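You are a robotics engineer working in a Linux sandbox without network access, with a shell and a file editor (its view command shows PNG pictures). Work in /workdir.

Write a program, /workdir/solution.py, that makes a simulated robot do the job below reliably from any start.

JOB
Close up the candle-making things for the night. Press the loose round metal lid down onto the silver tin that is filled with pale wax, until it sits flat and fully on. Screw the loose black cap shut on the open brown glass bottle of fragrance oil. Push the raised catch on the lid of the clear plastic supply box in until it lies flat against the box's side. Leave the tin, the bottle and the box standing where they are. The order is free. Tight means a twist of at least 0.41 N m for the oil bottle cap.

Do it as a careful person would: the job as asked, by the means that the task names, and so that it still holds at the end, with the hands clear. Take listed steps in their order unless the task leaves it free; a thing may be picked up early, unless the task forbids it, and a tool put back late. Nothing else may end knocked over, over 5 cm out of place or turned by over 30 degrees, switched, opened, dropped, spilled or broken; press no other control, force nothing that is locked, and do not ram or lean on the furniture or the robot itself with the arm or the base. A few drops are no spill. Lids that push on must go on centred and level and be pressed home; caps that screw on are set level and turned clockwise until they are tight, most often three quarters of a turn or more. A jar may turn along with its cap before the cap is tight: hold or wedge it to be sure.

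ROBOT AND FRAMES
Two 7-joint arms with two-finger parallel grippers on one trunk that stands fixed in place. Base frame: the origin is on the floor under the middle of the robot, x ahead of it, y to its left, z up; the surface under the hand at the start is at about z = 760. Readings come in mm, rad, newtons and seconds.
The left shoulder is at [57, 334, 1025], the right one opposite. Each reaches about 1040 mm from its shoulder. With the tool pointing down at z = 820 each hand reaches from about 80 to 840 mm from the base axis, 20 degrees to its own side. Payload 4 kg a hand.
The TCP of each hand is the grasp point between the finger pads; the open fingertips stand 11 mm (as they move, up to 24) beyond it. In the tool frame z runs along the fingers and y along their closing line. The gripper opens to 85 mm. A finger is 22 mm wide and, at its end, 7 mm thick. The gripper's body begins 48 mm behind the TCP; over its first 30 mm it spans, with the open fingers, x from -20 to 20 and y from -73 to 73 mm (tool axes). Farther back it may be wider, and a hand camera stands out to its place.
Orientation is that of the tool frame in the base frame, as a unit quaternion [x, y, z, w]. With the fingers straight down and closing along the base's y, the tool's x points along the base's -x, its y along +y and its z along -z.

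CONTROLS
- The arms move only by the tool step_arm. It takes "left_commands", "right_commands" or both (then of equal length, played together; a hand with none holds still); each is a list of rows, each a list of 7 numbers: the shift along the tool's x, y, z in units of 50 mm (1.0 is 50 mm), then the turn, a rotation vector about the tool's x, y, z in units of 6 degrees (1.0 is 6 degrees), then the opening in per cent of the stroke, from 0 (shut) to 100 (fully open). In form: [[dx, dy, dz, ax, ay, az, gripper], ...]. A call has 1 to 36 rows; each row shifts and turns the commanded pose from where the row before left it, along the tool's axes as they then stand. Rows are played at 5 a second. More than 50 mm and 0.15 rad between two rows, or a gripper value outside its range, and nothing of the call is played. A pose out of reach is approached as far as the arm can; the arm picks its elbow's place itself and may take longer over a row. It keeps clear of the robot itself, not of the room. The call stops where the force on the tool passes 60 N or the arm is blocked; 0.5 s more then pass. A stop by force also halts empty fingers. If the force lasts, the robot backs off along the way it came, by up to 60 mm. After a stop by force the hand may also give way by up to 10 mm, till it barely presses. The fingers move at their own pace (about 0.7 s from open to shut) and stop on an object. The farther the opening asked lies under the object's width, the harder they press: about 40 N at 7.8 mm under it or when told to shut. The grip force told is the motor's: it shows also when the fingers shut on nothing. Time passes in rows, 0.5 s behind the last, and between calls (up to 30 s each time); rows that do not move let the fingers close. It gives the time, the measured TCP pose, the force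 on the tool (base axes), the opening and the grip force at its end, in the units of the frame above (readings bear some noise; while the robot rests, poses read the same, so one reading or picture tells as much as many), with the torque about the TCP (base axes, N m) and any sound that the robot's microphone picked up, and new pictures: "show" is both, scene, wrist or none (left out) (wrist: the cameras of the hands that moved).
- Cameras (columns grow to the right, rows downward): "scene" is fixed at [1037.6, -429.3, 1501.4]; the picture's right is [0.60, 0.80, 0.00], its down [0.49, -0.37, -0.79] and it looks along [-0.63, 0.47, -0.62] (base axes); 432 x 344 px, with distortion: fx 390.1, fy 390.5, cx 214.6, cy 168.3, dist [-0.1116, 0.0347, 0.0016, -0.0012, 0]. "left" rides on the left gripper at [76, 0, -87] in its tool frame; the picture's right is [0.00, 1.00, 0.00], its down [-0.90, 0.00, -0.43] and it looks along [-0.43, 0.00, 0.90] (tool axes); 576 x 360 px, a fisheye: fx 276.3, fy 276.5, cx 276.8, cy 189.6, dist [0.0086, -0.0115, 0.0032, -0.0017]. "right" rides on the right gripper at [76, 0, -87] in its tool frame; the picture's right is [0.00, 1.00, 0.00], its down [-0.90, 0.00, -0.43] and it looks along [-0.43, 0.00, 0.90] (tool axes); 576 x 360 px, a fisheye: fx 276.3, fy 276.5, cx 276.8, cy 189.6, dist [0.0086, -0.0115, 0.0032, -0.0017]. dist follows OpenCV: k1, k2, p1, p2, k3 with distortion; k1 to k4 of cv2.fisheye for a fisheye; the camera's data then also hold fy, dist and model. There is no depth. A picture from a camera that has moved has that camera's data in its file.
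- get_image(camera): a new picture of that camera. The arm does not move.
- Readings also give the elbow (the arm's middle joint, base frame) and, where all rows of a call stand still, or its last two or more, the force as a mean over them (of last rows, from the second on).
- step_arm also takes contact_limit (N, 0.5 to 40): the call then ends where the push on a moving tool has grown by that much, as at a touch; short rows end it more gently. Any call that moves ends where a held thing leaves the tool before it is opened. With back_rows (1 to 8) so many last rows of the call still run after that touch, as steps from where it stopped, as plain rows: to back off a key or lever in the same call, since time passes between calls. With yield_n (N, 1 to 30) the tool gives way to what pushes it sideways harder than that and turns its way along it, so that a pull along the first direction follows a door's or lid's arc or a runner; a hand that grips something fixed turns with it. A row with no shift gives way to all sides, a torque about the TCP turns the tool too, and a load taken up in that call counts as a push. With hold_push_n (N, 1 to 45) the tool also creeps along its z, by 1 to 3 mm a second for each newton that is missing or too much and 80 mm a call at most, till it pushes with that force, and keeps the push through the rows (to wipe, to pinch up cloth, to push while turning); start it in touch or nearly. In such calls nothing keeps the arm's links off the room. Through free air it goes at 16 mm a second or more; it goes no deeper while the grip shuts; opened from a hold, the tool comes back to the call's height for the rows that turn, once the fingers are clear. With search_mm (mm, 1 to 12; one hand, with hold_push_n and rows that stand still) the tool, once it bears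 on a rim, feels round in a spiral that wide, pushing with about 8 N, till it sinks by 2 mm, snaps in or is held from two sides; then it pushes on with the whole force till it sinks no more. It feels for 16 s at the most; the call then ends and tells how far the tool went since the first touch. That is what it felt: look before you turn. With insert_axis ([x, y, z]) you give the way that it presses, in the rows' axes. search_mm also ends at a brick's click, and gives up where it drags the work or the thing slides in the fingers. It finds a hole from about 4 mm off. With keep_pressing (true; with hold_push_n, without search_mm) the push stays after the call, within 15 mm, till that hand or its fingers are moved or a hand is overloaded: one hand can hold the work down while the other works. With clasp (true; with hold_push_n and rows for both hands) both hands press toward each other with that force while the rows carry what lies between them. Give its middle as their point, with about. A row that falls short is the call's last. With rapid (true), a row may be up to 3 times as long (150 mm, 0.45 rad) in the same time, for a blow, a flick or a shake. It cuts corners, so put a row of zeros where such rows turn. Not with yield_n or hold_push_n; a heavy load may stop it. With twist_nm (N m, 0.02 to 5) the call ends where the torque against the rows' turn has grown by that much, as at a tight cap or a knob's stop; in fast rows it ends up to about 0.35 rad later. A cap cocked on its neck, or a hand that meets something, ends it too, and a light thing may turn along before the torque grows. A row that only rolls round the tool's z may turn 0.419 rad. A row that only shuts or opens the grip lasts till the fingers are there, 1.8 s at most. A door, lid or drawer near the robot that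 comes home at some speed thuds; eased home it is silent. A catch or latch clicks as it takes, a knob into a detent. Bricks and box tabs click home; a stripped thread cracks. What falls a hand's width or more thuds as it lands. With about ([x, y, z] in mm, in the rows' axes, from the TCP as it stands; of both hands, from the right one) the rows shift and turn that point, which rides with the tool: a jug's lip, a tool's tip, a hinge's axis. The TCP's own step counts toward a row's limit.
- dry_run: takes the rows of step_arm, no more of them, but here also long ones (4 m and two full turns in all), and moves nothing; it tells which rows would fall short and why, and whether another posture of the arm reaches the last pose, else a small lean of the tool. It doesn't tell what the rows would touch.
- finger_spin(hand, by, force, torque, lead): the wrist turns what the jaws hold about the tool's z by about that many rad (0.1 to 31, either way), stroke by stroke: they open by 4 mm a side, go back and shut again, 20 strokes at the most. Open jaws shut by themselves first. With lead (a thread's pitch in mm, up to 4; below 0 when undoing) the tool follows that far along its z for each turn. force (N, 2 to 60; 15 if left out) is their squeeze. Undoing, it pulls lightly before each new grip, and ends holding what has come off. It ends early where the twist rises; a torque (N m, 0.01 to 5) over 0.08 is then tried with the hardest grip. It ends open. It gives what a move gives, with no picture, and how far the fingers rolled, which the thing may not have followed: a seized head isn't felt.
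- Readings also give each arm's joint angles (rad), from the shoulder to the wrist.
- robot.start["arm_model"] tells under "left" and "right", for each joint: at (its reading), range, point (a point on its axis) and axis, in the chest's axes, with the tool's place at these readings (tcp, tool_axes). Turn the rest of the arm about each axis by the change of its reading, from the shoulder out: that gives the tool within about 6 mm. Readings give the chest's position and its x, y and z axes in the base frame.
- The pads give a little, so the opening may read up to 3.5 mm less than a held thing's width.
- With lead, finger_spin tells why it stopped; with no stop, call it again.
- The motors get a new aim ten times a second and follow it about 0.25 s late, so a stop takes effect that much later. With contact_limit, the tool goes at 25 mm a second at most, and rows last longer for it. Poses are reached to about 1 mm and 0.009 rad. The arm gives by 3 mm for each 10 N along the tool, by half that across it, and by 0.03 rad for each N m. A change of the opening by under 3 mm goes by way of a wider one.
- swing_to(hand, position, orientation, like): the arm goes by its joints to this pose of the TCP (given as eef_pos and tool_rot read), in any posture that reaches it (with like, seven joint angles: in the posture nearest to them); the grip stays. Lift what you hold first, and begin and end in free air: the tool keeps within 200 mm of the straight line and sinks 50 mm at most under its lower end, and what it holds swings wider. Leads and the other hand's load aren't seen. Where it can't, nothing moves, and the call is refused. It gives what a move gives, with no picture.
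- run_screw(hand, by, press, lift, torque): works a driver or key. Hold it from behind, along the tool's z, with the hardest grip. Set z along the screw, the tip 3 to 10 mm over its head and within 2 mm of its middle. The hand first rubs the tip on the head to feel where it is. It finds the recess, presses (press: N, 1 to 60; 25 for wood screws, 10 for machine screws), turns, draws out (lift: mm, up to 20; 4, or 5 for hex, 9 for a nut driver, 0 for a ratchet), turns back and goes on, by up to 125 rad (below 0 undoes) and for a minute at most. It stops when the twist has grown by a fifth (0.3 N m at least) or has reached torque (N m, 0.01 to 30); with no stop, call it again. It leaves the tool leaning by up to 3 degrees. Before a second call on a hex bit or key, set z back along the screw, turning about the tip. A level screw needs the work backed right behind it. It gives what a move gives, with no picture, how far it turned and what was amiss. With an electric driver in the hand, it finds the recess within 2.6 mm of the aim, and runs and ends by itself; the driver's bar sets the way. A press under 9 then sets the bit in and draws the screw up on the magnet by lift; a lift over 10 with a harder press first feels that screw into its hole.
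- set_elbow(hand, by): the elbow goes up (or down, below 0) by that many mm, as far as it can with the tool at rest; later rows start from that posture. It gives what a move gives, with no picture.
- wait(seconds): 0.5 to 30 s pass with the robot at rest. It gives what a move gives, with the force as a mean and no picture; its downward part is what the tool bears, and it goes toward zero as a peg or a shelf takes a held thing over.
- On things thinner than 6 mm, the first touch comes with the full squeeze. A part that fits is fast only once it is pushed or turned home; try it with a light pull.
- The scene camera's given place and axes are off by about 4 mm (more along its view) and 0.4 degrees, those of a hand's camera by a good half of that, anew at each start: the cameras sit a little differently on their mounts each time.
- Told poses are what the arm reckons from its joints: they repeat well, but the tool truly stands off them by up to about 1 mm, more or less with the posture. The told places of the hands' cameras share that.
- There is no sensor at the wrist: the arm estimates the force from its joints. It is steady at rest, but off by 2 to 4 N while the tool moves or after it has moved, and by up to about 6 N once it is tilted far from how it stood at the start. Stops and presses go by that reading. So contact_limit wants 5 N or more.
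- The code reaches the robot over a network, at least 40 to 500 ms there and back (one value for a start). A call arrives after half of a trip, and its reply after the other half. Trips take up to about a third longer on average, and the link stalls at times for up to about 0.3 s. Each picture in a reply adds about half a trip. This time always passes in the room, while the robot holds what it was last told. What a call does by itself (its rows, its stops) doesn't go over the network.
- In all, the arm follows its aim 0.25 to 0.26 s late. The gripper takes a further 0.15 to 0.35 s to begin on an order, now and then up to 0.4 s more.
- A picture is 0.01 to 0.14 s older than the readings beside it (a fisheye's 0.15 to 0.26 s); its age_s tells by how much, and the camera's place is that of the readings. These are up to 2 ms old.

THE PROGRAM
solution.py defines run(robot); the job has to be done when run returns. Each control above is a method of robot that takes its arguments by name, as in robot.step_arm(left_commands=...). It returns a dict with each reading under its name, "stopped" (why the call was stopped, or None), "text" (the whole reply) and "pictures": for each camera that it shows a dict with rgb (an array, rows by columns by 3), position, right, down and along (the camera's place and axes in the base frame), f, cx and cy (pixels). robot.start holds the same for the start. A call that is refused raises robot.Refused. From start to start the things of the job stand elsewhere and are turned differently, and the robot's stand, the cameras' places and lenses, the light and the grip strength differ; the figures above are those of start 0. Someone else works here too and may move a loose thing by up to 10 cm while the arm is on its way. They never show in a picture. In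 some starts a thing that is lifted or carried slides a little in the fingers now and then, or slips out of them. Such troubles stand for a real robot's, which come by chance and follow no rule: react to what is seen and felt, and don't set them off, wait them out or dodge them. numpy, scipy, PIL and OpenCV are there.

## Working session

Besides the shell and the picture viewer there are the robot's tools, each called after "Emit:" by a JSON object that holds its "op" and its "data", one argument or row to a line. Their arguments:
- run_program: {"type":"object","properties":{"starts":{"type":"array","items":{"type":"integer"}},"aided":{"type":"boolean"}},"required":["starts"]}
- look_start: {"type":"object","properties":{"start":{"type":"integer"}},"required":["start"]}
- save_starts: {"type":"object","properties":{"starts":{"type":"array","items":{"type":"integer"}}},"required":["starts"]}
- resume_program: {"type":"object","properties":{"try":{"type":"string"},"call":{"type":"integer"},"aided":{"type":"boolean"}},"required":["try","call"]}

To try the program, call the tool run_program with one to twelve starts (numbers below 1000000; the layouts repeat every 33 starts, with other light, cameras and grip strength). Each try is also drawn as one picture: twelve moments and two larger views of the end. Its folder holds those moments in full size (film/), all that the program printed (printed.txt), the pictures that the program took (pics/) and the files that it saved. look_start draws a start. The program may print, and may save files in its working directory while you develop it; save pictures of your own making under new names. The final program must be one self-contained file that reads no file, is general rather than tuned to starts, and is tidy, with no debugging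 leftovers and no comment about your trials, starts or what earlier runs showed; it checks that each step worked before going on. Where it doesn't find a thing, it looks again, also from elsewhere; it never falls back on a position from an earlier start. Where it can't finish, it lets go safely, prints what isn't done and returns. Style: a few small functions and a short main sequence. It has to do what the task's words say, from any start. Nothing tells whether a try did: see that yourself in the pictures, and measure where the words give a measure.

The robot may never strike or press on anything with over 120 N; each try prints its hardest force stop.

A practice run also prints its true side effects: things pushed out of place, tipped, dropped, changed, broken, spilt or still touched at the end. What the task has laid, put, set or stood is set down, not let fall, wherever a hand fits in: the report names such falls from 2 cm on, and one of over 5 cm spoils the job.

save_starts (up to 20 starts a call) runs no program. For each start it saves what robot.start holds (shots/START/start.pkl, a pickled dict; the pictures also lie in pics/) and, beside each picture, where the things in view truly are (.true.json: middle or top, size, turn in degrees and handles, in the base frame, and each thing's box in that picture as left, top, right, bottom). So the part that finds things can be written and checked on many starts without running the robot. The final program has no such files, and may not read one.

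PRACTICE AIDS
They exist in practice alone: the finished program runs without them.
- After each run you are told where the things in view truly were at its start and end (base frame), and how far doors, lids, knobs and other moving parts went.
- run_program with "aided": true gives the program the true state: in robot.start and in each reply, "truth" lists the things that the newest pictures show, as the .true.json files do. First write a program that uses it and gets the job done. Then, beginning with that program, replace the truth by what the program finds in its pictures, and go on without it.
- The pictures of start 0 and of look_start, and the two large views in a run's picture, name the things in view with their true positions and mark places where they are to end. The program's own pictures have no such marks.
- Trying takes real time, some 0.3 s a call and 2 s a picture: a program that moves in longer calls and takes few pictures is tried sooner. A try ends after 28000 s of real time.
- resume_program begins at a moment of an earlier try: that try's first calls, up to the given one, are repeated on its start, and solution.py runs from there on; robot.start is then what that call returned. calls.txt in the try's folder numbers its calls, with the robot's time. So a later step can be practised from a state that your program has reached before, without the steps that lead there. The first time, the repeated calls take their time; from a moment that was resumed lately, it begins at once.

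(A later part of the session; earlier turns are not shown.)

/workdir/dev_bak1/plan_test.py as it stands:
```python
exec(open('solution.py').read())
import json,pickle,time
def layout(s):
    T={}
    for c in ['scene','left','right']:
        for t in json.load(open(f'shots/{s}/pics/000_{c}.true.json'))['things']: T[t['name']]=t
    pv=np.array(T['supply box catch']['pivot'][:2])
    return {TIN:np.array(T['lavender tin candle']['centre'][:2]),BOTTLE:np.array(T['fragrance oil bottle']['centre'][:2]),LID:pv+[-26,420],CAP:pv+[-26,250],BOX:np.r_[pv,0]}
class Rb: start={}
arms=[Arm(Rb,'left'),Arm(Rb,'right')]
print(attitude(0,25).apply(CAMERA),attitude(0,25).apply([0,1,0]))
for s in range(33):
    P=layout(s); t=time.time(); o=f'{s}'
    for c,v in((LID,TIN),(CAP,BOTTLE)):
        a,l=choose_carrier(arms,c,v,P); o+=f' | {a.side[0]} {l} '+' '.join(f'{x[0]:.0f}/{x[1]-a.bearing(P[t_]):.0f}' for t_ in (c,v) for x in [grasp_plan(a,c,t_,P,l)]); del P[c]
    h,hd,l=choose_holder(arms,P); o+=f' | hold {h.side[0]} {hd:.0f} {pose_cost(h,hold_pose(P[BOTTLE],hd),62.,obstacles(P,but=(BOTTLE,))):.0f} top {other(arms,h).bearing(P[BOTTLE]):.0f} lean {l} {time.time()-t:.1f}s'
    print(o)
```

```bash
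cd /workdir; cat dev/d_tasks.py
```

```text
# ---------------------------------------------------------------- setting a cover on its vessel

def need(places, thing):
    if thing not in places:
        raise Trouble(f"the {thing.name} was not found")
    return places[thing]


def jaw_for(cover):
    return min(OPEN, 2 * cover.radius + 20)


def grasp_plan(arm, cover, thing, places, lean):
    """The cost and heading for holding the cover where it lies, or on and just short of its vessel."""
    turn, tilt = (15, 12) if cover == LID else (0, 0)

    def poses(heading):
        foot = at(places[thing], TABLE)
        grasps = [(foot, heading + turn, lean), (foot, heading - turn, lean)]
        if thing != cover:
            rim = foot + thing.height * UP
            grasps = [(rim + 10 * UP - 25 * level(heading), heading, lean),
                      (rim - 8 * UP, heading + turn, lean - tilt),
                      (rim - 8 * UP, heading - turn, lean + tilt)]
        return [grasp_pose(foot, 2 * cover.radius, *angles) for foot, *angles in grasps]

    return best_heading(arm, places[thing], poses, jaw_for(cover), obstacles(places, but=(cover, thing)))


def choose_carrier(arms, cover, vessel, places):
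    options = [(max(grasp_plan(arm, cover, thing, places, lean)[0] for thing in (cover, vessel))
                + lean / 5, arm, lean) for arm in arms for lean in (20, 26, 32, 38)]
    return cheapest(options, cover)


def home_in(arm, cover, thing, places, lean):
    """Look at the cover or its vessel from close above; seek it anew if it has been moved."""
    short = 0.0 if thing == cover else cover.radius - 3 + 3 * (lean - 20)
    for _ in range(4):
        before = need(places, thing)
        heading, = cheapest([grasp_plan(arm, cover, thing, places, lean)], thing)
        TAG[0] = 'inspect ' + NAMES[thing] + (' held' if thing != cover else '')  #D
        picture = arm.look_down(before, heading, lean, short)
        foot = fit_round(picture, thing, at(before, TABLE), (14, 14, 0))
        if foot is None:
            del places[thing]
            places.update(survey(arm, thing))
            continue
        places[thing] = at(foot, 0.0)
        if np.linalg.norm(places[thing] - before) < 8:
            return heading, picture
    raise Trouble(f"the {thing.name} is not where it seemed to be")


def stands_at(arm, vessel, place, heading, within):
    """Look, from just short of it, whether the tin or the bottle is still at its place."""
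    TAG[0] = 'near ' + NAMES[vessel]  #D
    foot, arc = at(place, TABLE), heading + np.arange(-75, 76)
    seen = fit_round(arm.look(), vessel, foot, (within + 3, within + 3, 0), arc)
    return seen is not None and np.linalg.norm(seen - foot) < within


def descend(arm, pose, thing):
    """Come down with care to just above a pose."""
    if arm.feel(pose[0] + 3 * UP - arm.pos, 8.0, 5.0):
        raise Trouble(f"the fingers met something on the way down to the {thing.name}")


def facing(arm, thing, foot, heading, lean):
    """The nearest heading at which the pads lie flat on two of the lid's or the tin's twelve facets."""
    turns, widths = np.array([-10, 0, 10]), []
    for turn in turns:
        arm.move(*grasp_pose(foot, 2 * thing.radius, heading + turn, lean), within=1.0)
        widths.append(arm.grip(2 * thing.radius - 6))
        arm.grip(jaw_for(thing))
        if widths[-1] < 2 * thing.radius - 4:
            raise Trouble(f"the fingers missed the {thing.name}")
    found = heading + np.angle(-np.dot(widths, np.exp(12j * np.radians(turns))), deg=True) / 12
    y0 = TRUTH[NAMES[thing]]['yaw'] if TRUTH else 0  #D
    LOG(f'facing {thing.name} {widths} {heading:.0f} -> {found:.1f}', arm)  #D
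    if TRUTH: dlog('   facing: was', ((y0 - found) % 30 - 15).round(1), 'is', ((TRUTH[NAMES[thing]]['yaw'] - found) % 30 - 15).round(1))  #D
    return found


def tin_facing(arm, places, lean):
    for _ in range(3):
        heading, _ = home_in(arm, LID, TIN, places, lean)
        foot = at(places[TIN], TABLE + TIN.height - 22)
        pos, rot = grasp_pose(foot, 2 * TIN.radius, heading, lean)
        arm.go_over((pos, rot))
        descend(arm, (pos + 22 * UP, rot), TIN)
        if stands_at(arm, TIN, foot, heading, 4.0):
            descend(arm, (pos, rot), TIN)
            return facing(arm, TIN, foot, heading, lean)
    raise Trouble("the tin is not where it seemed to be")


def pick_up(arm, cover, places, lean, heading=None):
    """Grip the cover where it lies; with no heading given, as it suits the arm and the lid's facets."""
    chosen = heading is not None
    if not chosen:
        heading, _ = home_in(arm, cover, cover, places, lean)
    foot = at(places[cover], TABLE)
    pose = grasp_pose(foot, 2 * cover.radius, heading, lean)
    arm.grip(jaw_for(cover))
    arm.go_over(pose)
    descend(arm, pose, cover)
    if cover == LID and not chosen:
        pose = grasp_pose(foot, 2 * LID.radius, facing(arm, LID, foot, heading, lean), lean)
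    arm.move(*pose, within=1.0)
    if abs(arm.grip(0.0) - 2 * cover.radius) > 3.5:
        raise Trouble(f"the fingers missed the {cover.name}")
    LOG(f'gripped {arm.read("opening")}', arm, None, True)  #D
    arm.taken_from = arm.pos, arm.rot


def check_held(arm, cover, slid=0.0):
    if abs(arm.read("opening") - 2 * cover.radius) > 4 or not -5 < slid < MOST_SLIDE:
        dlog('slid', slid)  #D
        raise Trouble(f"the {cover.name} has slipped in the fingers")


class Aim(namedtuple("Aim", "rim grip slid heading lean")):
    """A vessel's rim, the held cover's foot (tool frame), how far it has slid, the hand's attitude."""

    def pose(self, ahead, above, tilt=0.0, aside=0.0):
        """The pose that holds the cover's foot so far from the middle of the rim."""
        rot = attitude(self.heading, self.lean + tilt)
        foot = self.rim + turned(np.array([[ahead, aside, above]]), self.heading)[0]
        return foot - rot.apply(self.grip), rot

    def height(self, arm):
        """How far the cover's foot is above the rim."""
        return (arm.pos + arm.rot.apply(self.grip) - self.rim)[2]


def line_up(arm, cover, vessel, places, lean, facet=None):
    """See the held cover and its vessel in one picture, and bring it to just short of the rim."""
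    for _ in range(3):
        heading, picture = home_in(arm, cover, vessel, places, lean)
        check_held(arm, cover)
        expected = arm.pos - grasp_pose(np.zeros(3), 2 * cover.radius, heading, lean)[0]
        foot = held_foot(picture, cover, expected, heading)
        if facet is not None:
            heading += (facet - heading + 15) % 30 - 15
        aim = Aim(at(places[vessel], TABLE + vessel.height), arm.rot.inv().apply(foot - arm.pos),
                  (expected - foot)[2], heading, lean)
        check_held(arm, cover, aim.slid)
        arm.go_over(aim.pose(-25, 16))
        arm.move(*aim.pose(-25, 16), step=15.0)
        if stands_at(arm, vessel, aim.rim, heading, 3.5):
            return aim
    raise Trouble(f"the {vessel.name} is not where it seemed to be")


def lower_cap(arm, aim):
    """Bring the cap down level on the bottle's neck; tell whether it sinks over it."""
    arm.move(*aim.pose(0, 12), step=15.0, within=1.0)
    touched = arm.feel(-30 * UP, 6.0, 1.5)
    LOG(f'sunk {-aim.height(arm):.1f} {touched}', arm)  #D
    return touched and -14 < aim.height(arm) < -3


def tin_comes_along(arm, aim):
    """Lift the lid a little and look; if it holds the tin, set both down again."""
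    for ahead in (0, -25):
        arm.move(*aim.pose(ahead, 16), step=5.0)
    if stands_at(arm, TIN, aim.rim, aim.heading, 14.0):
        return False
    arm.move(*aim.pose(0, 16), step=5.0)
    LOG('tin came along', arm)  #D
    return arm.feel(-30 * UP, 10.0, 2.0)


def hook_lid(arm, aim, side):
    """Hook the tilted lid's edge over the tin's rim, draw the tin into it and fold the lid down.

    Tell whether it sinks over the rim.
    """
    arm.move(*aim.pose(0, 14, aside=12), step=15.0, within=1.0)
    arm.feel(-22 * UP, 5.0, 1.5)
    check_held(arm, LID, aim.slid + aim.height(arm))
    rim = aim.height(arm)  #D
    aim = aim._replace(rim=aim.rim + aim.height(arm) * UP)
    hook = [(-9, 3, 0), (-9, 3, 12), (3, 3, 12), (4, -2, 2)]
    arm.glide([aim.pose(0, 3, aside=12)]
              + [aim.pose(side * ahead, above, side * tilt) for ahead, above, tilt in hook], 15.0)
    aim = aim._replace(rim=aim.rim + 4 * side * level(aim.heading))
    for tilt, force in ((2, 5.0), (-6, 10.0)):
        arm.glide([aim.pose(0, aim.height(arm), tilt * side)], 15.0)
        arm.feel(-(7 + aim.height(arm)) * UP, force, 1.0)
        LOG(f'hook {side} tilt {tilt} rim {rim:.1f} slid {aim.slid:.1f} sunk {-aim.height(arm):.1f}', arm)  #D
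        if aim.height(arm) < -5.5:
            return True
        if aim.height(arm) > -1.5:
            break
    return tin_comes_along(arm, aim)


def push_over(arm, place, heading):
    """Topple the cap that stands on its edge, against the heading, with the shut fingertips."""
    pos, rot = tip_pose(at(place, TABLE + 22) + 22 * level(heading), attitude(heading, 10), -1)
    arm.grip(0.0)
    arm.go_over((pos, rot))
    descend(arm, (pos, rot), CAP)
    arm.feel(-36 * level(heading), 8.0, 3.0)
    arm.let_go()


def flip_poses(cover, place, heading):
    """The poses that take the lying cover and, after half a roll, set it down on its edge."""
    middle, slant = at(place, TABLE + cover.height / 2), FLIP[cover] / 2
    pos, rot = grasp_pose(at(place, TABLE), 2 * cover.radius, heading, slant + 8)
    roll = Rotation.from_rotvec(np.pi * attitude(heading, slant).apply(UP))
    return (pos, rot), (middle + roll.apply(pos - middle) + (cover.radius - 6) * UP, roll * rot)


def turn_over(arms, cover, places):
    """Turn the lying cover over. The lid topples from its edge by itself; the cap is pushed."""
    around = obstacles(places, but=(cover,))
    heading, arm = cheapest([(*best_heading(arm, places[cover], lambda h: flip_poses(cover, places[cover], h),
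                                            jaw_for(cover), around), arm) for arm in arms], cover)
    dlog('turn over', cover.name, arm.side, heading)  #D
    arm.partner.park()
    home_in(arm, cover, cover, places, 20)
    take, give = flip_poses(cover, places[cover], heading)
    pick_up(arm, cover, places, FLIP[cover] / 2 + 8, heading)
    way = -np.sign(arm.read("joint angles")[6])
    halfway = take[0], take[1] * Rotation.from_euler("z", 90 * way, degrees=True)
    LOG(f'taken {arm.read("joint angles")}', arm)  #D
    try:
        arm.go_over(halfway)
        arm.go_over(give)
        arm.feel(give[0] - 4 * UP - arm.pos, 6.0, 3.0)
        LOG(f'given {arm.read("joint angles")} {arm.pos - give[0]}', arm)  #D
    finally:
        arm.let_go()
        arm.go_over(halfway)
    LOG('released', arm)  #D
    if cover == CAP:
        STANDING(arms)  #D
        push_over(arm, places[CAP], heading)
        LOG('pushed over', arm)  #D


def put_lid_on(arms, places):
    """Put the lid on the tin, facet on facet. One that does not sink is turned over."""
    arm, lean = choose_carrier(arms, LID, TIN, places)
    dlog('tin lid by', arm.side, lean)  #D
    for side in (1, -1):
        facet = tin_facing(arm, places, lean)
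        pick_up(arm, LID, places, lean)
        if hook_lid(arm, line_up(arm, LID, TIN, places, lean, facet), side):
            return arm.let_go()
        arm.lay_down()
    turn_over(arms, LID, places)
    raise Trouble("the lid seemed to be upside down and has been turned over")


def put_cap_on(arms, places):
    """Put the cap on the bottle's neck. One that does not sink is turned over."""
    arm, lean = choose_carrier(arms, CAP, BOTTLE, places)
    dlog('bottle cap by', arm.side, lean)  #D
    pick_up(arm, CAP, places, lean)
    for _ in range(2):
        if lower_cap(arm, line_up(arm, CAP, BOTTLE, places, lean)):
            return arm.let_go()
    arm.lay_down()
    turn_over(arms, CAP, places)
    raise Trouble("the cap seemed to be upside down and has been turned over")


# ---------------------------------------------------------------- the tin

def choose_presser(arms, places):
    top, around, options = at(places[TIN], TABLE + TIN.height), obstacles(places, but=(TIN,)), []
    for arm in arms:
        for lean in (8, 14, 20, 26, 32):
            cost, heading = best_heading(arm, top, lambda h: [tip_pose(top, attitude(h, lean), -1)],
                                         0.0, around)
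            options.append((cost + lean / 4, arm, heading, lean))
    return cheapest(options, TIN)


def press_lid(arm, place, heading, lean):
    """Press in the middle, then all round; give how high the lid stands at the spots round it."""
    pos, rot = tip_pose(at(place, TABLE + TIN.height + 3), attitude(heading, lean), -1)
    arm.grip(0.0)
    arm.go_over((pos, rot))
    arm.move(pos + 18 * UP, rot)
    if not arm.feel(-28 * UP, 5.0, 2.0) or arm.pos[2] > pos[2] + 6:
        raise Trouble("the lid is not over the tin's rim")
    LOG(f'first touch {arm.pos[2] - pos[2]:.1f}', arm, None, True)  #D
    arm.feel(-45 * UP, 28.0, 3.0)
    heights = []
    for turn in (180, 90, 270, 0):
        arm.shift(12 * UP)
        arm.move(pos + 19 * level(heading + turn) + 12 * UP, rot)
        arm.feel(-35 * UP, 15.0, 3.0)
        heights.append(arm.pos[2] - pos[2])
    arm.let_go()
    return np.array(heights)


def close_tin(arms):
    places = survey(arms[0], LID)
    need(places, TIN)
    if LID in places:
        put_lid_on(arms, places)
        del places[LID]
    arm, heading, lean = choose_presser(arms, places)
    arm.partner.park()
    TAG[0] = 'inspect tin lid on'  #D
    picture = arm.look_down(places[TIN], heading, 20)
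    foot = fit_round(picture, LID, at(places[TIN], TABLE + TIN.height - 8), (16, 16, 0))
    if foot is None:
        raise Trouble("the lid is not on the tin")
    heights = press_lid(arm, foot, heading, lean)
    LOG(f'heights {arm.side} {lean} {np.round(heights, 1)}', arm)  #D
    if np.abs(heights).max() > 3 or np.ptp(heights) > 1.5:
        raise Trouble("the lid does not sit flat and fully on")


# ---------------------------------------------------------------- the bottle

def hold_pose(place, heading, back=0.0):
    """The nearly level hand whose fingertips take the bottle just under its shoulder."""
    rot = attitude(heading, 80)
    return at(place, TABLE + 45) - rot.apply([0, 0, 13.0 + back]), rot


def turn_pose(place, heading, lean):
    return grasp_pose(at(place, TABLE + BOTTLE.height - 10), 2 * CAP.radius, heading, lean)


@lru_cache(None)
def clash(apart, lean):
    """How crowded the turning hand is by the holding one, with their headings so far apart."""
    holder = spatial.cKDTree(hand_points(hold_pose((0, 0), 0.0), 2 * BOTTLE.radius))
    return crowding(turn_pose((0, 0), apart, lean), 44.0, holder) if 15 <= apart <= 180 else np.inf


def choose_holder(arms, places):
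    """The holding arm and its heading; the other's first heading, lean and turn for each stroke."""
    place, around, options = places[BOTTLE], obstacles(places, but=(BOTTLE,)), []
    for holder in arms:
        holds, turns = (5 * round(arm.bearing(place) / 5) + np.arange(-75, 76, 5)
                        for arm in (holder, holder.partner))
        hold_costs = [max(pose_cost(holder, hold_pose(place, heading, back), 62.0, around)
                          for back in (0, 40)) for heading in holds]
        hold_costs += np.maximum(0, np.abs(holds) - 50) / 2    # keep out from behind the bottle
        for lean in (8, 16, 24, 32, 40):
            turn_costs = [pose_cost(holder.partner, turn_pose(place, heading, lean), 44.0, around)
                          for heading in turns]
            for (hold, hold_cost), sweep in product(zip(holds, hold_costs), (45, 30, 20)):
                costs = np.add(turn_costs, [clash(apart, lean) for apart in holder.outward * (turns - hold)])
                strokes = np.lib.stride_tricks.sliding_window_view(costs, 1 + sweep // 5).max(axis=1)
                options.append((hold_cost + strokes.min() + lean / 5 + 300 / sweep, holder, hold,
                                turns[strokes.argmin()] + sweep, lean, sweep))
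    dlog('holder cost', round(min(o[0] for o in options), 1))  #D
    return cheapest(options, BOTTLE)


def hold_bottle(holder, place, heading):
    pos, rot = hold_pose(place, heading, 40)
    holder.grip(62.0)
    holder.swing((at(pos - 60 * level(heading), 1000.0), rot), LEVEL_POSTURE)
    holder.go_over((pos, rot))
    TAG[0] = 'inspect fragrance oil bottle side'  #D
    if not bottle_ahead(holder.look(), place, heading):
        raise Trouble("the bottle has been moved")
    if (holder.feel(pos - holder.pos, 10.0, 5.0)
            or holder.feel(hold_pose(place, heading)[0] - holder.pos, 10.0, 5.0)):
        raise Trouble("the holding hand met something")
    holder.move(*hold_pose(place, heading), within=1.0)
    if abs(holder.grip(0.0) - 2 * BOTTLE.radius) > 4:
        raise Trouble("the fingers missed the bottle")


def turn_about(arm, place, angle):
    """Turn the hand about the upright axis through a place; give the twist that both hands feel."""
    axis, count = at(place, 0.0), int(np.ceil(abs(angle) / 5.0))
    turns = [Rotation.from_euler("z", angle * k / count, degrees=True) for k in range(1, count + 1)]
    if arm.follow([(axis + turn.apply(arm.pos - axis), turn * arm.rot) for turn in turns]):
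        raise Trouble(f"the turning hand was stopped: {arm.reply['stopped']}")
    return (arm.read("torque")[2] - arm.reply[f"{arm.partner.side}_torque"][2]) / 2


def stroke(turner, place, left, readings):
    """Turn the gripped cap on, slowly once it resists; tell whether it has become tight.

    The twist is taken against the earlier readings, which begin with six of the empty hand.
    """
    twists = [0.0]
    while left > 0:
        step = min(left, 5 if max(twists[-2:]) > 0.18 else 10)
        left -= step
        readings.append(turn_about(turner, place, -step))
        twists = np.array(readings) - np.median(readings[:max(6, len(readings) - 10)])
        if twists[-3:].mean() > 0.58 or twists[-8:].mean() > 0.5:
            return True
    return False


def screw_tight(turner, place, heading, lean, sweep):
    pose = turn_pose(place, heading, lean)
    turner.grip(44.0)
    turner.go_over(pose, SAFE + 80)
    if turner.feel(pose[0] - turner.pos, 8.0, 4.0):
        raise Trouble("the fingers met something on the way down to the cap")
    readings = [turn_about(turner, place, -sweep / 6) for _ in range(6)]
    dlog('idle', np.round(readings, 2))  #D
    for _ in range(720 // sweep):
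        turn_about(turner, place, sweep)
        turner.move(*pose, within=1.0)
        if abs(turner.grip(0.0) - 2 * CAP.radius) > 3:
            raise Trouble("the fingers missed the cap")
        n, w, f = len(readings), turner.read('opening'), turner.read('grasp_force')  #D
        turner.shift(-6 * UP)
        tight = stroke(turner, place, sweep, readings)
        LOG(f'stroke w {w} f {f} z {turner.pos[2]-pose[0][2]:.1f} F {turner.read("ft_force").round()} {np.round(readings[n:]-np.median(readings[:max(6, len(readings) - 10)]),2).tolist()}', turner, None, quiet=not tight)  #D
        turner.shift(6 * UP)
        turner.grip(44.0)
        if tight:
            return
    raise Trouble("the cap did not get tight")


def close_bottle(arms):
    places = survey(arms[0], CAP)
    need(places, BOTTLE)
    if CAP in places:
        put_cap_on(arms, places)
        del places[CAP]
    holder, hold_heading, turn_heading, lean, sweep = choose_holder(arms, places)
    dlog('hold by', holder.side, hold_heading, turn_heading, lean, sweep)  #D
    turner = holder.partner
    holder.park()
    TAG[0] = 'inspect fragrance oil bottle on'  #D
    picture = turner.look_down(places[BOTTLE], turner.bearing(places[BOTTLE]), max(20, lean))
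    place = fit_round(picture, BOTTLE, at(places[BOTTLE], TABLE), (10, 10, 0))
    if place is None:
        raise Trouble("the bottle is not where it seemed to be")
    turner.park()
    hold_bottle(holder, place, hold_heading)
    screw_tight(turner, place, turn_heading, lean, sweep)


# ---------------------------------------------------------------- the box

def steadying_pose(holder, places, push):
    """Where the shut fingers bear on the box's lid, clear of the hand that pushes."""
    spot = at(places[BOX], TABLE + BOX.height) + turned(np.array([[75, 60 * holder.outward, 0]]), places[BOX][2])[0]
    pusher = [hand_points((push[0] + rise * UP, push[1]), 0.0) for rise in (0, 30, 60)]
    around, options = obstacles(places, but=(BOX,), also=pusher), []
    for lean in (20, 30, 40, 50, 58):
        cost, heading = best_heading(holder, spot, lambda h: [tip_pose(spot, attitude(h, lean), -1)],
                                     0.0, around)
        options.append((cost + lean / 10, heading, lean))
    dlog('box held', holder.side, np.round(min(options), 1))  #D
    return tip_pose(spot, attitude(*cheapest(options, BOX)), -1)


def push_catch(pusher, places):
    """With the box held down by the other hand, fold the tab down and push it in."""
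    holder, heading = pusher.partner, places[BOX][2]
    hinge, inward = at(places[BOX], TABLE + HINGE_HEIGHT), level(heading)
    push = tip_pose(hinge - 12 * inward - 11 * UP, attitude(heading, 12), +1)
    press = steadying_pose(holder, places, push)
    for arm, pose in ((pusher, push), (holder, press)):
        arm.grip(0.0)
        arm.go_over(pose)
    if not holder.feel(press[0] - 12 * UP - holder.pos, 6.0, 3.0):
        raise Trouble("there is no box under the steadying hand")
    LOG(f'box top {holder.pos[2]-press[0][2]:.1f}', holder, None, True)  #D
    holder.shift(-14 * UP, 4.0)
    pusher.feel(push[0] - pusher.pos, 10.0)
    LOG('down', pusher, push[0], True)  #D
    pusher.feel(14 * inward, 8.0, 2.0)
    LOG('pushed', pusher, push[0], True)  #D
    pusher.shift(-15 * inward)
    holder.park()
    pusher.let_go()


def close_box(arms):
    places = survey(arms[0])
    need(places, BOX)
    pusher = min(arms, key=lambda arm: np.linalg.norm((places[BOX] - arm.shoulder)[:2]))
    for pushes in range(3):
        TAG[0] = 'inspect supply box catch' + (' after' if pushes else '')  #D
        picture = pusher.look_down(places[BOX], places[BOX][2], 20)
        places[BOX] = fit_box(picture, places[BOX])
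        if pushes and not catch_stands_out(picture, places[BOX]):
            return
        push_catch(pusher, places)
    raise Trouble("the catch does not lie flat")


# ---------------------------------------------------------------- main sequence

def clear_hands(arms):
    """Lay down what is carried, let go of all else and draw back, the upper hand first."""
    for arm in sorted(arms, key=lambda arm: arm.lies_level):
        for step in (arm.lay_down, arm.park, arm.park):
            try:
                step()
            except (Trouble, arm.robot.Refused) as trouble:
                print(f"Trouble with clearing the {arm.side} hand: {trouble}")


def run(robot):
    arms = [Arm(robot, "left"), Arm(robot, "right")]
    for arm, partner in zip(arms, arms[::-1]):
        arm.partner = partner
        arm.swing(arm.lookout(*PARKED), UPRIGHT_POSTURE)
    jobs = {"pressing the lid on the tin": close_tin,
            "screwing the cap on the bottle": close_bottle,
            "pushing in the box's catch": close_box}
    for _ in range(10):
        for name, job in list(jobs.items()):
            try:
                job(arms)
                del jobs[name]
            except (Trouble, robot.Refused) as trouble:
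                print(f"Trouble with {name}: {trouble}")
            clear_hands(arms)
    for name in jobs:
        print(f"Not done: {name}")
```

```bash
cd /workdir; cat dev/c_vision.py; cat dev/z_debug.py; cat dev/build.sh; cat dev/x11.py; cat dev/sm.sh; ls runs | tail -30
```

```text
# ---------------------------------------------------------------- outlines in a picture

def pixels(picture, points):
    """The columns and rows at which a fisheye picture shows a table of points."""
    axes = np.array([picture["right"], picture["down"], picture["along"]])
    x, y, z = np.moveaxis((points - picture["position"]) @ axes.T, -1, 0)
    off_axis = np.hypot(x, y) + 1e-9
    angle = np.arctan2(off_axis, z)
    scale = angle * np.polyval([*picture["dist"][::-1], 1.0], angle ** 2) / off_axis
    return np.float32([picture["cx"] + picture["f"] * scale * x,
                       picture["cy"] + picture["fy"] * scale * y])


def brightness(picture, points):
    grey = np.log(picture["rgb"].mean(axis=-1, dtype=np.float32) + 10)
    return cv2.remap(grey, *pixels(picture, points), cv2.INTER_CUBIC, borderMode=cv2.BORDER_REPLICATE)


def usual_brightness(picture):
    grey = np.log(picture["rgb"].mean(axis=-1) + 10)
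    return np.median(grey[grey > 4.3])


def straight_edges(edges):
    """Points along edges (start, end, normal) and their mirror images in y, and their normals."""
    points, normals = [], []
    for start, end, normal in edges:
        along = np.linspace(start, end, 1 + int(np.linalg.norm(np.subtract(end, start))))
        for mirror in ([1, 1, 1], [1, -1, 1]):
            points.append(along * mirror)
            normals.append(np.tile(np.multiply(normal, mirror), (len(along), 1)))
    return np.vstack(points), np.vstack(normals)


def turned(vectors, headings):
    """The vectors turned about the vertical, once for each heading."""
    forward, left = level(headings)[..., None, :], level(headings + 90.0)[..., None, :]
    return vectors[:, :1] * forward + vectors[:, 1:2] * left + vectors[:, 2:] * UP


def silhouette(picture, thing, foot, headings):
    """Points, from its foot, on a round thing's outline in a picture, and their outward normals."""
    normals, (radii, heights) = level(headings), np.array(thing.rings).T
    offset = foot - picture["position"]
    widest = ((radii + (normals @ offset)[:, None]) / (-offset[2] - heights)).argmax(axis=1)
    return radii[widest, None] * normals + heights[widest, None] * UP, normals


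def step_fit(picture, points, normals, contrast=0.5):
    """From -1 to 1, how clearly the picture grows paler along the normals."""
    step = brightness(picture, points + 0.8 * normals) - brightness(picture, points - 0.8 * normals)
    return np.tanh(step / contrast).mean(axis=-1)


def metal_fit(picture, points, normals):
    """How clearly smooth metal, paler or darker, meets the woven cloth along an outline."""
    inner, outer = (brightness(picture, points + gap * normals) for gap in (-0.8, 0.8))
    inner_grain, outer_grain = (np.minimum(np.abs(side[:, 2:] - side[:, :-2]), 0.15)
                                for side in (inner, outer))
    step = np.minimum(np.abs(ndimage.uniform_filter1d(outer - inner, 15)), 0.25)
    return 4 * (outer_grain - inner_grain).mean(axis=-1) + 2 * step.mean(axis=-1)


def search(score, guess, span):
    """The three numbers, within a span of the guess, that score best, and their score."""
    for step in (1.0, 0.35, 0.12):
        axes = [step * np.arange(-round(half / step), round(half / step) + 1) for half in span]
        tries = guess + np.stack(np.meshgrid(*axes), axis=-1).reshape(-1, 3)
        scores = score(tries)
        guess, span = tries[scores.argmax()], np.minimum(span, step)
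    return guess, scores.max()


def camera_error(picture, pos, rot):
    """How far a hand's camera sits off its told place, by the pads of the open fingers."""
    points, normals = (rot.apply(part) for part in straight_edges(PAD_EDGES))
    return search(lambda errors: step_fit(picture, pos + points - rot.apply(errors)[:, None], normals),
                  np.zeros(3), (6, 6, 7))[0]


def fit_round(picture, thing, foot, span, headings=np.arange(360.0)):
    """Where, within a span of the guess, a round thing's foot is; None if it is not there."""
    points, normals = silhouette(picture, thing, foot, headings)

    def score(feet):
        if thing in (CAP, BOTTLE):
            return step_fit(picture, feet[:, None] + points, normals)
        nearer = feet[:, 2] - foot[2]    # rings of glare inside the outline look like a farther one
        return metal_fit(picture, feet[:, None] + points, normals) + 0.012 * nearer

    found, fit = search(score, foot, span)
    SEEN(thing, foot, found, fit, span, len(headings))  #D
    return found if fit > LEAST_FIT[thing] else None


def fit_box(picture, place):
    """The exact place of the box, from close above its catch."""
    points, normals = straight_edges(BOX_EDGES)

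    def score(places):
        hinges = places * [1, 1, 0] + (TABLE + HINGE_HEIGHT) * UP
        return step_fit(picture, hinges[:, None] + turned(points, places[:, 2]),
                        turned(normals, places[:, 2]), contrast=0.12)

    found, fit = search(score, place, (10, 16, 5))
    SEEN(BOX, place, found, fit)  #D
    if fit < LEAST_FIT[BOX]:
        raise Trouble("the box is not where it seemed to be")
    return found


def catch_stands_out(picture, place):
    """Whether the pale tab shows in front of the hinge, against the cloth on either side of it."""
    patch = np.mgrid[-11:-7:0.5, -4:4:0.5, 0:1].reshape(3, -1).T
    patches = np.array([turned(patch + [0, y, 0], place[2]) for y in (-26, -11, 11, 26)])
    shades = brightness(picture, at(place, TABLE + HINGE_HEIGHT) + patches).mean(axis=1)
    dlog('   tab', round(shades[1:3].mean() - shades[::3].mean(), 2))  #D
    return shades[1:3].mean() - shades[::3].mean() > 0.2


def held_foot(picture, cover, expected, heading):
    """Where the foot of the cover between the fingers is: it may have slid down in them."""
    arcs = heading + np.r_[-70:71, 110:251]
    foot = fit_round(picture, cover, expected - 3 * UP, (6, 5, 8), arcs)
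    if foot is None:
        raise Trouble(f"the {cover.name} does not sit in the fingers as it should")
    if cover == CAP and foot[2] > expected[2] - 3:    # it looks too small to tell a lesser slide
        sight = foot - picture["position"]
        foot += sight * (expected[2] - foot[2]) / sight[2]
    return foot


def bottle_ahead(picture, place, heading):
    """Whether the dark cap and neck show at their place, seen from the side."""
    columns = [np.linspace((-8, y, 62), (-8, y, 82), 20) for y in (-7, 7)]
    points = at(place, TABLE) + np.array([turned(column, heading) for column in columns])
    dlog('   ahead', (np.percentile(brightness(picture, points), 75, axis=1) - usual_brightness(picture)).round(2))  #D
    return np.percentile(brightness(picture, points), 75, axis=1).max() < usual_brightness(picture) - 0.4


# ---------------------------------------------------------------- finding things on the table

def plan_view(picture, height):
    """The picture as a map of the level at that height: 0 for the cloth, and its slopes."""
    view = brightness(picture, MAP + (TABLE + height) * UP)
    slopes = [ndimage.gaussian_filter(view, 0.8, order=order) for order in ((1, 0), (0, 1))]
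    slope = slopes[0] + 1j * slopes[1]
    return view - usual_brightness(picture), slope / np.hypot(np.abs(slope), 0.03)


def mean_over(field, points, weights=1.0):
    """For each cell of a map, the weighted mean of the field at these offsets from it."""
    cells = np.round(points[:, :2] / CELL).astype(int)
    half = np.abs(cells).max()
    kernel = np.zeros((2 * half + 1, 2 * half + 1), np.complex64)
    np.add.at(kernel, tuple((half - cells).T), weights)
    return signal.fftconvolve(field, kernel, "same").real / len(points)


def circles(radii):
    return np.vstack([radius * level(np.arange(0.0, 360.0, 3.0)) for radius in radii])


def roundness(slope, radii):
    """A map of how well the edges, light or dark, run round circles of these radii."""
    points = circles(radii)
    return mean_over(slope ** 2, points, np.exp(-2j * np.arctan2(points[:, 1], points[:, 0])))


def dark_spots(picture, height, radius):
    dark = np.clip((-plan_view(picture, height)[0] - 0.4) / 0.5, 0, 1)
    return (mean_over(dark, circles(radius * np.arange(0.3, 0.85, 0.1)))
            - mean_over(dark, circles(radius * np.arange(1.3, 1.75, 0.1))))


def evidence(picture, thing):
    """Maps of how much each spot looks like the thing; for the box, one for each heading."""
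    if thing == CAP:
        return [dark_spots(picture, CAP.height - 3, CAP.radius)]
    if thing == BOTTLE:
        return [dark_spots(picture, BOTTLE.height - 20, BOTTLE.radius)]
    if thing == LID:
        return [roundness(plan_view(picture, LID.height)[1], (31.0, 34.0))]
    if thing == TIN:
        view, slope = plan_view(picture, TIN.height)
        paleness = np.clip(mean_over(view, circles(range(6, 22, 3))), -0.6, 0.2)
        return [roundness(slope, (31.5,)) * (1 + 1.5 * paleness)]
    slope = plan_view(picture, HINGE_HEIGHT)[1]
    points, normals = (turned(part, BOX_HEADINGS) for part in straight_edges(BOX_EDGES))
    return [mean_over(slope, p, n[:, 0] - 1j * n[:, 1]) for p, n in zip(points, normals)]


def in_view(picture, height):
    """A map of what lies well inside the picture and is not behind the fingers."""
    columns, rows = pixels(picture, MAP + (TABLE + height) * UP)
    aside, down = np.abs(columns - picture["cx"]), rows - picture["cy"]
    return (rows > 10) & (np.hypot(aside, down) < 260) & (down < np.where(aside < 75, 130, 25))


def consensus(pictures, thing):
    """The evidence of all the pictures that show each spot; few pictures count for less."""
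    seen = np.array([[in_view(picture, thing.height)] for picture in pictures])
    maps = ndimage.maximum_filter([evidence(picture, thing) for picture in pictures], (1, 1, 3, 3))
    return (maps * seen).sum(axis=0) / np.maximum(seen.sum(axis=0), 2.5)


def locate(pictures):
    """The places of the things that can be made out, each outside of those found before it."""
    places = {}
    for thing, least in LEAST_EVIDENCE.items():
        gaps = obstacles(places).query(MAP + (TABLE + 6) * UP, distance_upper_bound=11)[0]
        scores = consensus(pictures, thing) * (gaps > 10)
        turn, row, column = np.unravel_index(scores.argmax(), scores.shape)
        FOUND(thing, MAP[row, column], scores)  #D
        if scores.max() > least:
            places[thing] = at(MAP[row, column], BOX_HEADINGS[turn] if thing == BOX else 0.0)
    return places


def survey(first, *wanted):
    """Look over the table with both hands, and from further places if something is missing."""
    pictures = []
    for spots in LOOKOUTS:
        for arm in (first, first.partner):
            for spot in spots:
                arm.move(*arm.lookout(*spot), step=45.0, within=5.0)
                TAG[0] = 'survey'  #D
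                pictures.append(arm.look())
        places = locate(pictures)
        if {TIN, BOTTLE, BOX, *wanted} <= set(places):
            break
    return places


import pickle as _pk
TRUTH={}; TAG=['']; _PICS=[]; _CALLS=[]; _SPY=[None]
_LOG=[]; _print=print
def dlog(*a): _LOG.append(' '.join(str(x) for x in a))
def print(*a): dlog('!!',*a); _print(*a)
def _brief(names=('tin lid','lavender tin candle','oil bottle cap','fragrance oil bottle','supply box catch'),only=None):
    out=[]
    for n in names:
        t=TRUTH.get(n)
        if t and (only is None or n in only): out.append(f"{n.split()[-1]} {[int(v) for v in t.get('pivot',t['centre'])]}"+(f" a{t['now']}" if 'now' in t else f" y{t['yaw']:.0f} t{t['tilt']}"))
    return '; '.join(out)
class Spy:
    def __init__(s,r): s.r=r; s.start=r.start; s.Refused=r.Refused; s.last=r.start; s.aided='truth' in r.start; s.note(r.start); s.n=0
    def note(s,r):
        s.seen=[t['name'] for t in r.get('truth') or []]
        for t in r.get('truth') or []: TRUTH[t['name']]=t
        for l in r['text'].split('\n'):
            if not l.startswith(('stops so far','taken','time:','left_','right_','chest','left joints','right joints','truth','pictures')) and 'changed by as much' not in l and l.strip(): dlog(f"   >> [{getattr(s,'n',0)}]",l[:220])
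    def __getattr__(s,k):
        def f(**kw):
            r=getattr(s.r,k)(**kw); s.n+=1; s.note(r); _CALLS.append((s.n,k,kw,{a:b for a,b in r.items() if a not in ('pictures','truth','text')}))
            if k=='get_image':
                c=kw['camera']; p=dict(r['pictures'][c]); p.update(cam=c,tag=TAG[0],truth=dict(TRUTH),seen=s.seen,n=s.n)
                if c!='scene': p.update(tcp=s.last[c+'_eef_pos'],rot=s.last[c+'_tool_rot'],opening=s.last[c+'_opening'])
                p['rgb']=cv2.imencode('.png',p['rgb'])[1]; _PICS.append(p); TAG[0]=''
            elif k!='dry_run': s.last=r
            return r
        return f
def LOG(msg,arm=None,ref=None,quiet=False):
    spy=_SPY[0]; t=''
    if spy.aided and not quiet and arm is not None: TAG[0]='log'; arm.look(); t=_brief(only=spy.seen)
    dlog(f'[{spy.n}]',msg,'' if ref is None else np.round(arm.pos-ref,1),t)
NAMES={LID:'tin lid',TIN:'lavender tin candle',CAP:'oil bottle cap',BOTTLE:'fragrance oil bottle',BOX:'supply box catch'}
def _true(thing):
    t=TRUTH.get(NAMES[thing])
    if t is None: return np.full(3,np.nan)
    if thing==BOX: return np.array([*t['pivot'][:2],np.degrees(np.arctan2(t['axis'][1],t['axis'][0]))-90])
    return np.array(t['centre'])-thing.height/2*UP
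def SEEN(thing,guess,found,fit,span=None,n=0):
    dlog(f'   [{_SPY[0].n}] fit',thing.name,n,f'{fit:.2f}','moved',(found-guess).round(1),'err',(found-_true(thing)).round(1))
def FOUND(thing,xy,scores):
    m=scores.max(0); far=m[np.linalg.norm(MAP-xy,axis=-1)>40].max()
    t=f"{thing.name.split()[-1]} {m.max():.2f}/{far:.2f} e{np.linalg.norm((xy-_true(thing))[:2]):.0f}" if TRUTH else f"{thing.name.split()[-1]} {m.max():.2f}/{far:.2f} {xy[:2].round()}"
    if thing==TIN: dlog('survey')
    _LOG[-1]+=' | '+t
def STANDING(arms): pass
_run=run
def run(robot):
    _SPY[0]=Spy(robot)
    try: _run(_SPY[0])
    finally:
        if _SPY[0].aided:
            for c in ('scene',): TAG[0]='end'; _SPY[0].get_image(camera=c)
            dlog('END',_brief(),'t',_SPY[0].last['time'])
        open('log.txt','w').write('\n'.join(_LOG)+'\n')
        _pk.dump(_CALLS,open('calls.pkl','wb'))
        _pk.dump(_PICS,open('pics.pkl','wb'))

#!/bin/bash
# usage: build.sh truth | debug | final
cd /workdir/dev
case $1 in
 truth) cat a_head.py b_motion.py c_truth.py d_tasks.py z_debug.py > ../solution.py;;
 debug) cat a_head.py b_motion.py c_vision.py d_tasks.py z_debug.py > ../solution.py;;
 final) cat a_head.py b_motion.py c_vision.py d_tasks.py | grep -v '#D$' > ../solution.py;;
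esac
python3 -m py_compile ../solution.py && wc -l ../solution.py

def T(robot, name='oil bottle cap'):
    for cam in ('left','scene'):
        for t in robot.get_image(camera=cam)['truth']:
            if t['name']==name: return np.array(t['centre']), t['tilt']
    return None, None
def run(robot):
    arm=Arm(robot,'left'); arm.asked_opening=float(arm.read('opening'))
    for k in range(N):
        c,t=T(robot)
        if c is None or 20<t<160: print('lost',c,t); return
        pose=grasp_pose(at(c,TABLE),30,arm.bearing(c),20)
        arm.grip(50.0); arm.go_over(pose); arm.move(*pose,within=1.0)
        w=arm.grip(GRIP[k%len(GRIP)]); f=arm.read('grasp_force'); out=[]
        c0,t0=T(robot); g0=c0-arm.pos
        for v in (50*UP,50*UP,np.array([0,60,0]),np.array([0,-60,0]),-50*UP,-44*UP):
            arm.follow(arm.line(arm.pos+v,arm.rot,20.0))
            c1,t1=T(robot)
            d=None if c1 is None else (c1-arm.pos-g0).round().astype(int).tolist()
            out.append(f"{d}t{t1}" if d is None or max(map(abs,d))>1 or abs(t1-t0)>2 else '.')
            if d is None or c1[2]<768: out.append(f"OUT {None if d is None else (c1-c0).round()} {arm.reply.get('heard')}"); break
        print(k,w,f,t0,' '.join(out))
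        arm.grip(50.0); arm.rise()
#!/bin/bash
# sm.sh RUN: short summary
for d in $(ls -d runs/$1_start* | sort -t t -k3 -n); do echo "== ${d##*start} $(grep END $d/log.txt | sed -E 's/ y-?[0-9]+//g; s/END //')"; grep -E "!!|came along|\] rim|^slid|tilt -6|turn over|held thing" $d/log.txt | sed -E 's/; (cap|bottle|catch) \[.*//' | cut -c1-150; done
036_start3
036_start4
037_start0
037_start12
037_start16
037_start17
037_start18
037_start36
037_start40
037_start45
037_start49
037_start50
037_start51
037_start7
038_start118
038_start119
038_start120
038_start121
038_start122
038_start123
038_start124
038_start125
038_start126
038_start127
038_start128
038_start129
039_start126
040_start126
041_start126
042_start126
```

```bash
cd /workdir; for d in runs/0*_start*; do if [ -f $d/log.txt ]; then n=$(grep -cE "slipped|held thing|does not sit in" $d/log.txt); if [ $n -gt 0 ]; then echo "$d: $(grep -E 'slipped|held thing|does not sit in|^slid' $d/log.txt | sed -E 's/!! Trouble with [^:]*: //' | cut -c1-60 | tr '\n' '|' | cut -c1-230)"; fi; fi; done; ls runs | cut -d_ -f1 | sort | uniq -c | awk '{printf "%s:%s ", $2, $1}'
```

```text
runs/035_start17:    >> [69] stopped in row 4 (left hand): the held thing left|the left hand was stopped: stopped in row 4 (left hand): the|
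runs/035_start18: the tin lid has slipped out of the fingers|
runs/035_start3:    >> [46] stopped in row 4 (left hand): the held thing left|the left hand was stopped: stopped in row 4 (left hand): the|   >> [90] stopped in row 16 (left hand): the held thing lef|   >> [93] stopped in row 3 (left hand): the he
runs/036_start16: the tin lid has slipped out of the fingers|   >> [101] stopped in row 12 (left hand): the held thing le|
runs/038_start121:    >> [48] stopped in row 7 (left hand): the held thing left|the left hand was stopped: stopped in row 7 (left hand): the|   >> [267] stopped in row 6 (left hand): the held thing lef|the left hand was stopped: stopped in row 6 (le
runs/038_start126:    >> [110] stopped in row 1 (left hand): the held thing lef|the left hand was stopped: stopped in row 1 (left hand): the|
runs/038_start128:    >> [275] stopped in row 8 (left hand): the held thing lef|the left hand was stopped: stopped in row 8 (left hand): the|
runs/039_start126:    >> [162] stopped in row 15 (left hand): the held thing le|the left hand was stopped: stopped in row 15 (left hand): th|
002:1 004:1 005:1 006:1 007:1 008:1 009:1 010:1 011:1 012:2 013:1 014:12 015:1 016:1 017:1 018:1 019:1 020:2 021:1 022:1 023:1 024:1 025:1 026:1 027:1 028:12 029:1 030:1 031:1 032:1 033:1 034:1 035:12 036:4 037:12 038:12 039:1 040:1 041:1 042:1 
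```

```bash
cd /workdir; cat runs/040_start126/printed.txt runs/041_start126/printed.txt runs/042_start126/printed.txt | cut -c1-200; cat dev/plan_test.py
```

```text
0 29.7 38.8 0 . [-11, 13, -100]t180 OUT [-11.  14.   0.] None
1 29.7 38.8 180 . . . . . .
2 29.7 38.7 180 . . . . . .
3 29.7 38.4 180 [-2, 0, -50]t180 OUT [-2.  0.  0.] None
4 29.7 38.5 180 . . . [4, 8, -96]t166 [3, 6, -98]t180 OUT [4. 7. 0.] None
5 29.7 38.9 180 . [-10, -3, -101]t180 OUT [-10.  -3.   0.] None
6 29.1 39.3 179 . . . [-68, 81, -100]t180 OUT [-68.  81.   0.] thud
7 29.7 38.7 180 . . . . . .
0 29.7 10.8 0 . . . . . .
1 29.1 8.5 0 . . . . . .
2 29.1 7.5 0 . . . . . .
3 29.1 7.6 0 . . . . . .
4 29.1 7.9 0 . . . . . .
5 29.1 7.6 0 . . . . . .
6 29.1 8.0 0 . . . . . [-6, 3, -6]t0 OUT [-6.  2.  0.] None
7 29.7 10.9 0 . . . . . .
8 29.7 11.0 0 . . . . . .
9 29.7 10.7 0 . . . . . .
10 29.1 7.8 0 . . . . . .
11 29.1 7.9 0 . . . . . .
0 29.7 10.8 0 . . . . . .
1 29.7 22.6 0 . . . . . .
2 29.7 39.2 0 . . . . . .
3 29.7 6.8 0 . . [-29, -83, -101]t180 OUT [-30. -24.   0.] thud
4 29.7 22.8 179 . . . . . .
5 29.7 38.8 180 . . . . . .
6 29.7 6.8 179 . . . . . .
7 29.7 21.9 180 . [-4, -2, -91]t90 [-3, -62, -92]t90 [-3, -2, -91]t90 [-4, -2, -41]t90 [-4, 4, 4]t112
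8 29.7 39.0 180 . . . . . .
9 29.1 6.1 180 . . . . . .
10 29.1 19.3 180 . [-17, 4, -99]t180 OUT [-18.   3.   0.] None
11 29.1 38.9 180 . . . . . .
12 29.1 6.6 180 . . . . . .
13 29.1 19.4 180 . . . . . .
14 29.1 38.6 180 . . [-9, 3, -100]t180 OUT [-9. 62.  0.] thud
15 29.7 11.4 179 . [-1, -1, -99]t180 OUT [-2. -1.  0.] thud
16 29.7 22.2 180 . . . . . .
17 29.7 38.6 180 . . . . . .
18 30.0 6.3 180 . . . . . .
19 29.7 22.0 180 . . . . . .
20 29.1 38.7 180 . . . . . .
21 29.1 6.6 180 [0, 0, -4]t177 [0, 0, -4]t177 [0, 0, -4]t177 [-1, 0, -4]t177 [-1, 0, -4]t177 [-1, 0, -6]t180 OUT [-1.  0.  0.] None
22 29.1 18.8 180 . . . . [-1, 0, 2]t179 [-1, 0, 2]t178
23 29.1 38.1 179 . . . . . .
import sys
exec(open('/workdir/solution.py').read())
import json,pickle,time
def layout(s):
    T={}
    for c in ['scene','left','right']:
        for t in json.load(open(f'/workdir/shots/{s}/pics/000_{c}.true.json'))['things']: T[t['name']]=t
    pv=np.array(T['supply box catch']['pivot'][:2])
    return {TIN:at(T['lavender tin candle']['centre'],0),BOTTLE:at(T['fragrance oil bottle']['centre'],0),LID:at(pv+[-26,420],0),CAP:at(pv+[-26,250],0),BOX:np.r_[pv,0.]}
class Rb: start={}
arms=[Arm(Rb,'left'),Arm(Rb,'right')]; arms[0].partner=arms[1]; arms[1].partner=arms[0]
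def plan(P):
    P=dict(P); o=''
    for c,v in((LID,TIN),(CAP,BOTTLE)):
        a,l=choose_carrier(arms,c,v,P); o+=f' | {a.side[0]} {l} '+' '.join(f'{x[0]:.0f}/{x[1]-a.bearing(P[t_]):.0f}' for t_ in (c,v) for x in [grasp_plan(a,c,t_,P,l)]); del P[c]
    a,h,l=choose_presser(arms,P); o+=f' | press {a.side[0]} {l}'
    h,hd,th,l,sw=choose_holder(arms,P); o+=f' | hold {h.side[0]} {hd}({hd-h.bearing(P[BOTTLE]):.0f}) c{pose_cost(h,hold_pose(P[BOTTLE],hd),62.,obstacles(P,but=(BOTTLE,))):.0f} top {th-sw}..{th}({th-sw/2-h.partner.bearing(P[BOTTLE]):.0f}) lean {l} {_LOG[-1][12:]}'
    return o
if __name__=='__main__':
    H=spatial.cKDTree(hand_points(hold_pose((0,0),0.),40.))
    for lean in (0,8,16,24,32,40): print(lean,[round(H.query(hand_points(turn_pose((0,0),h,lean),44.))[0].min()) for h in range(0,131,5)])
    for s in range(33):
        t=time.time(); print(s,plan(layout(s)),f'{time.time()-t:.1f}s')
```

```bash
cd /workdir; grep -h "^survey" runs/038_start*/log.txt | sed -E 's/.*\| (lid [^|]*)\| (cap.*)/\1 \2/' | awk '{print $2, $5}' | sort -k2 | awk '{printf "%s,%s  ", $1,$2}'; echo; grep -h "^survey" runs/038_start118/log.txt | head -3; head -12 runs/038_start118/calls.txt | cut -c1-150; grep -c . runs/038_start1*/calls.txt; grep -hE "slid [0-9.-]+" runs/038_start*/log.txt | grep -oE "slid [0-9.-]+" | tr '\n' ' '
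```

```text
0.26/0.23,0.39/0.33  0.59/0.27,0.40/0.33  0.23/0.22,0.44/0.41  0.63/0.25,0.45/0.35  0.27/0.27,0.45/0.41  0.59/0.26,0.46/0.33  0.24/0.23,0.46/0.43  0.33/0.26,0.47/0.40  0.62/0.24,0.49/0.38  0.27/0.26,0.51/0.47  0.67/0.26,0.52/0.41  0.66/0.27,0.54/0.42  0.66/0.27,0.54/0.42  0.55/0.22,0.54/0.45  0.55/0.23,0.59/0.46  0.66/0.26,0.89/0.44  0.62/0.25,0.90/0.41  0.60/0.28,0.90/0.43  0.65/0.30,0.90/0.53  0.58/0.23,0.94/0.37  0.25/0.25,0.94/0.40  0.24/0.24,0.96/0.53  0.68/0.24,0.97/0.43  0.24/0.22,0.97/0.47  0.63/0.23,0.97/0.49  0.24/0.24,0.98/0.39  0.64/0.27,0.98/0.42  0.26/0.24,0.98/0.43  0.64/0.28,0.98/0.43  0.25/0.24,0.98/0.44  0.65/0.23,0.98/0.47  0.33/0.28,0.98/0.48  0.70/0.26,0.98/0.48  0.63/0.22,0.98/0.50  0.64/0.25,0.98/0.51  0.62/0.25,0.98/0.52  0.63/0.23,0.98/0.55  0.25/0.23,0.99/0.40  0.25/0.24,0.99/0.41  0.25/0.23,0.99/0.42  0.23/0.22,0.99/0.43  0.26/0.25,0.99/0.43  0.63/0.25,0.99/0.44  0.60/0.24,0.99/0.46  0.25/0.23,0.99/0.51  0.25/0.24,0.99/0.53  0.27/0.26,0.99/0.53  0.61/0.25,0.99/0.53  0.63/0.25,0.99/0.57  
survey | tin 0.86/0.27 e4 | box 0.68/0.40 e0 | bottle 0.84/0.26 e4 | lid 0.58/0.23 e2 | cap 0.94/0.37 e2
survey | tin 0.71/0.26 e4 | box 0.67/0.41 e2 | bottle 0.84/0.28 e4 | lid 0.25/0.25 e207 | cap 0.94/0.40 e2
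survey | tin 0.72/0.25 e4 | box 0.68/0.41 e2 | bottle 0.78/0.27 e2 | lid 0.26/0.23 e206 | cap 0.39/0.33 e397
1 8.1 s swing_to
2 15.9 s swing_to
3 18.4 s step_arm
4 18.6 s get_image
5 20.8 s step_arm
6 21.0 s get_image
7 23.6 s step_arm
8 23.9 s get_image
9 26.7 s step_arm
10 27.0 s get_image
11 29.1 s step_arm
12 29.4 s get_image
runs/038_start118/calls.txt:296
runs/038_start119/calls.txt:293
runs/038_start120/calls.txt:308
runs/038_start121/calls.txt:436
runs/038_start122/calls.txt:283
runs/038_start123/calls.txt:298
runs/038_start124/calls.txt:316
runs/038_start125/calls.txt:281
runs/038_start126/calls.txt:452
runs/038_start127/calls.txt:301
runs/038_start128/calls.txt:368
runs/038_start129/calls.txt:294
slid 2.3 slid 5.0 slid 1.1 slid 0.4 slid 1.1 slid 0.1 slid -1.1 slid 1.1 slid -0.3 slid 0.6 slid -0.6 slid -1.5 slid -0.5 
```

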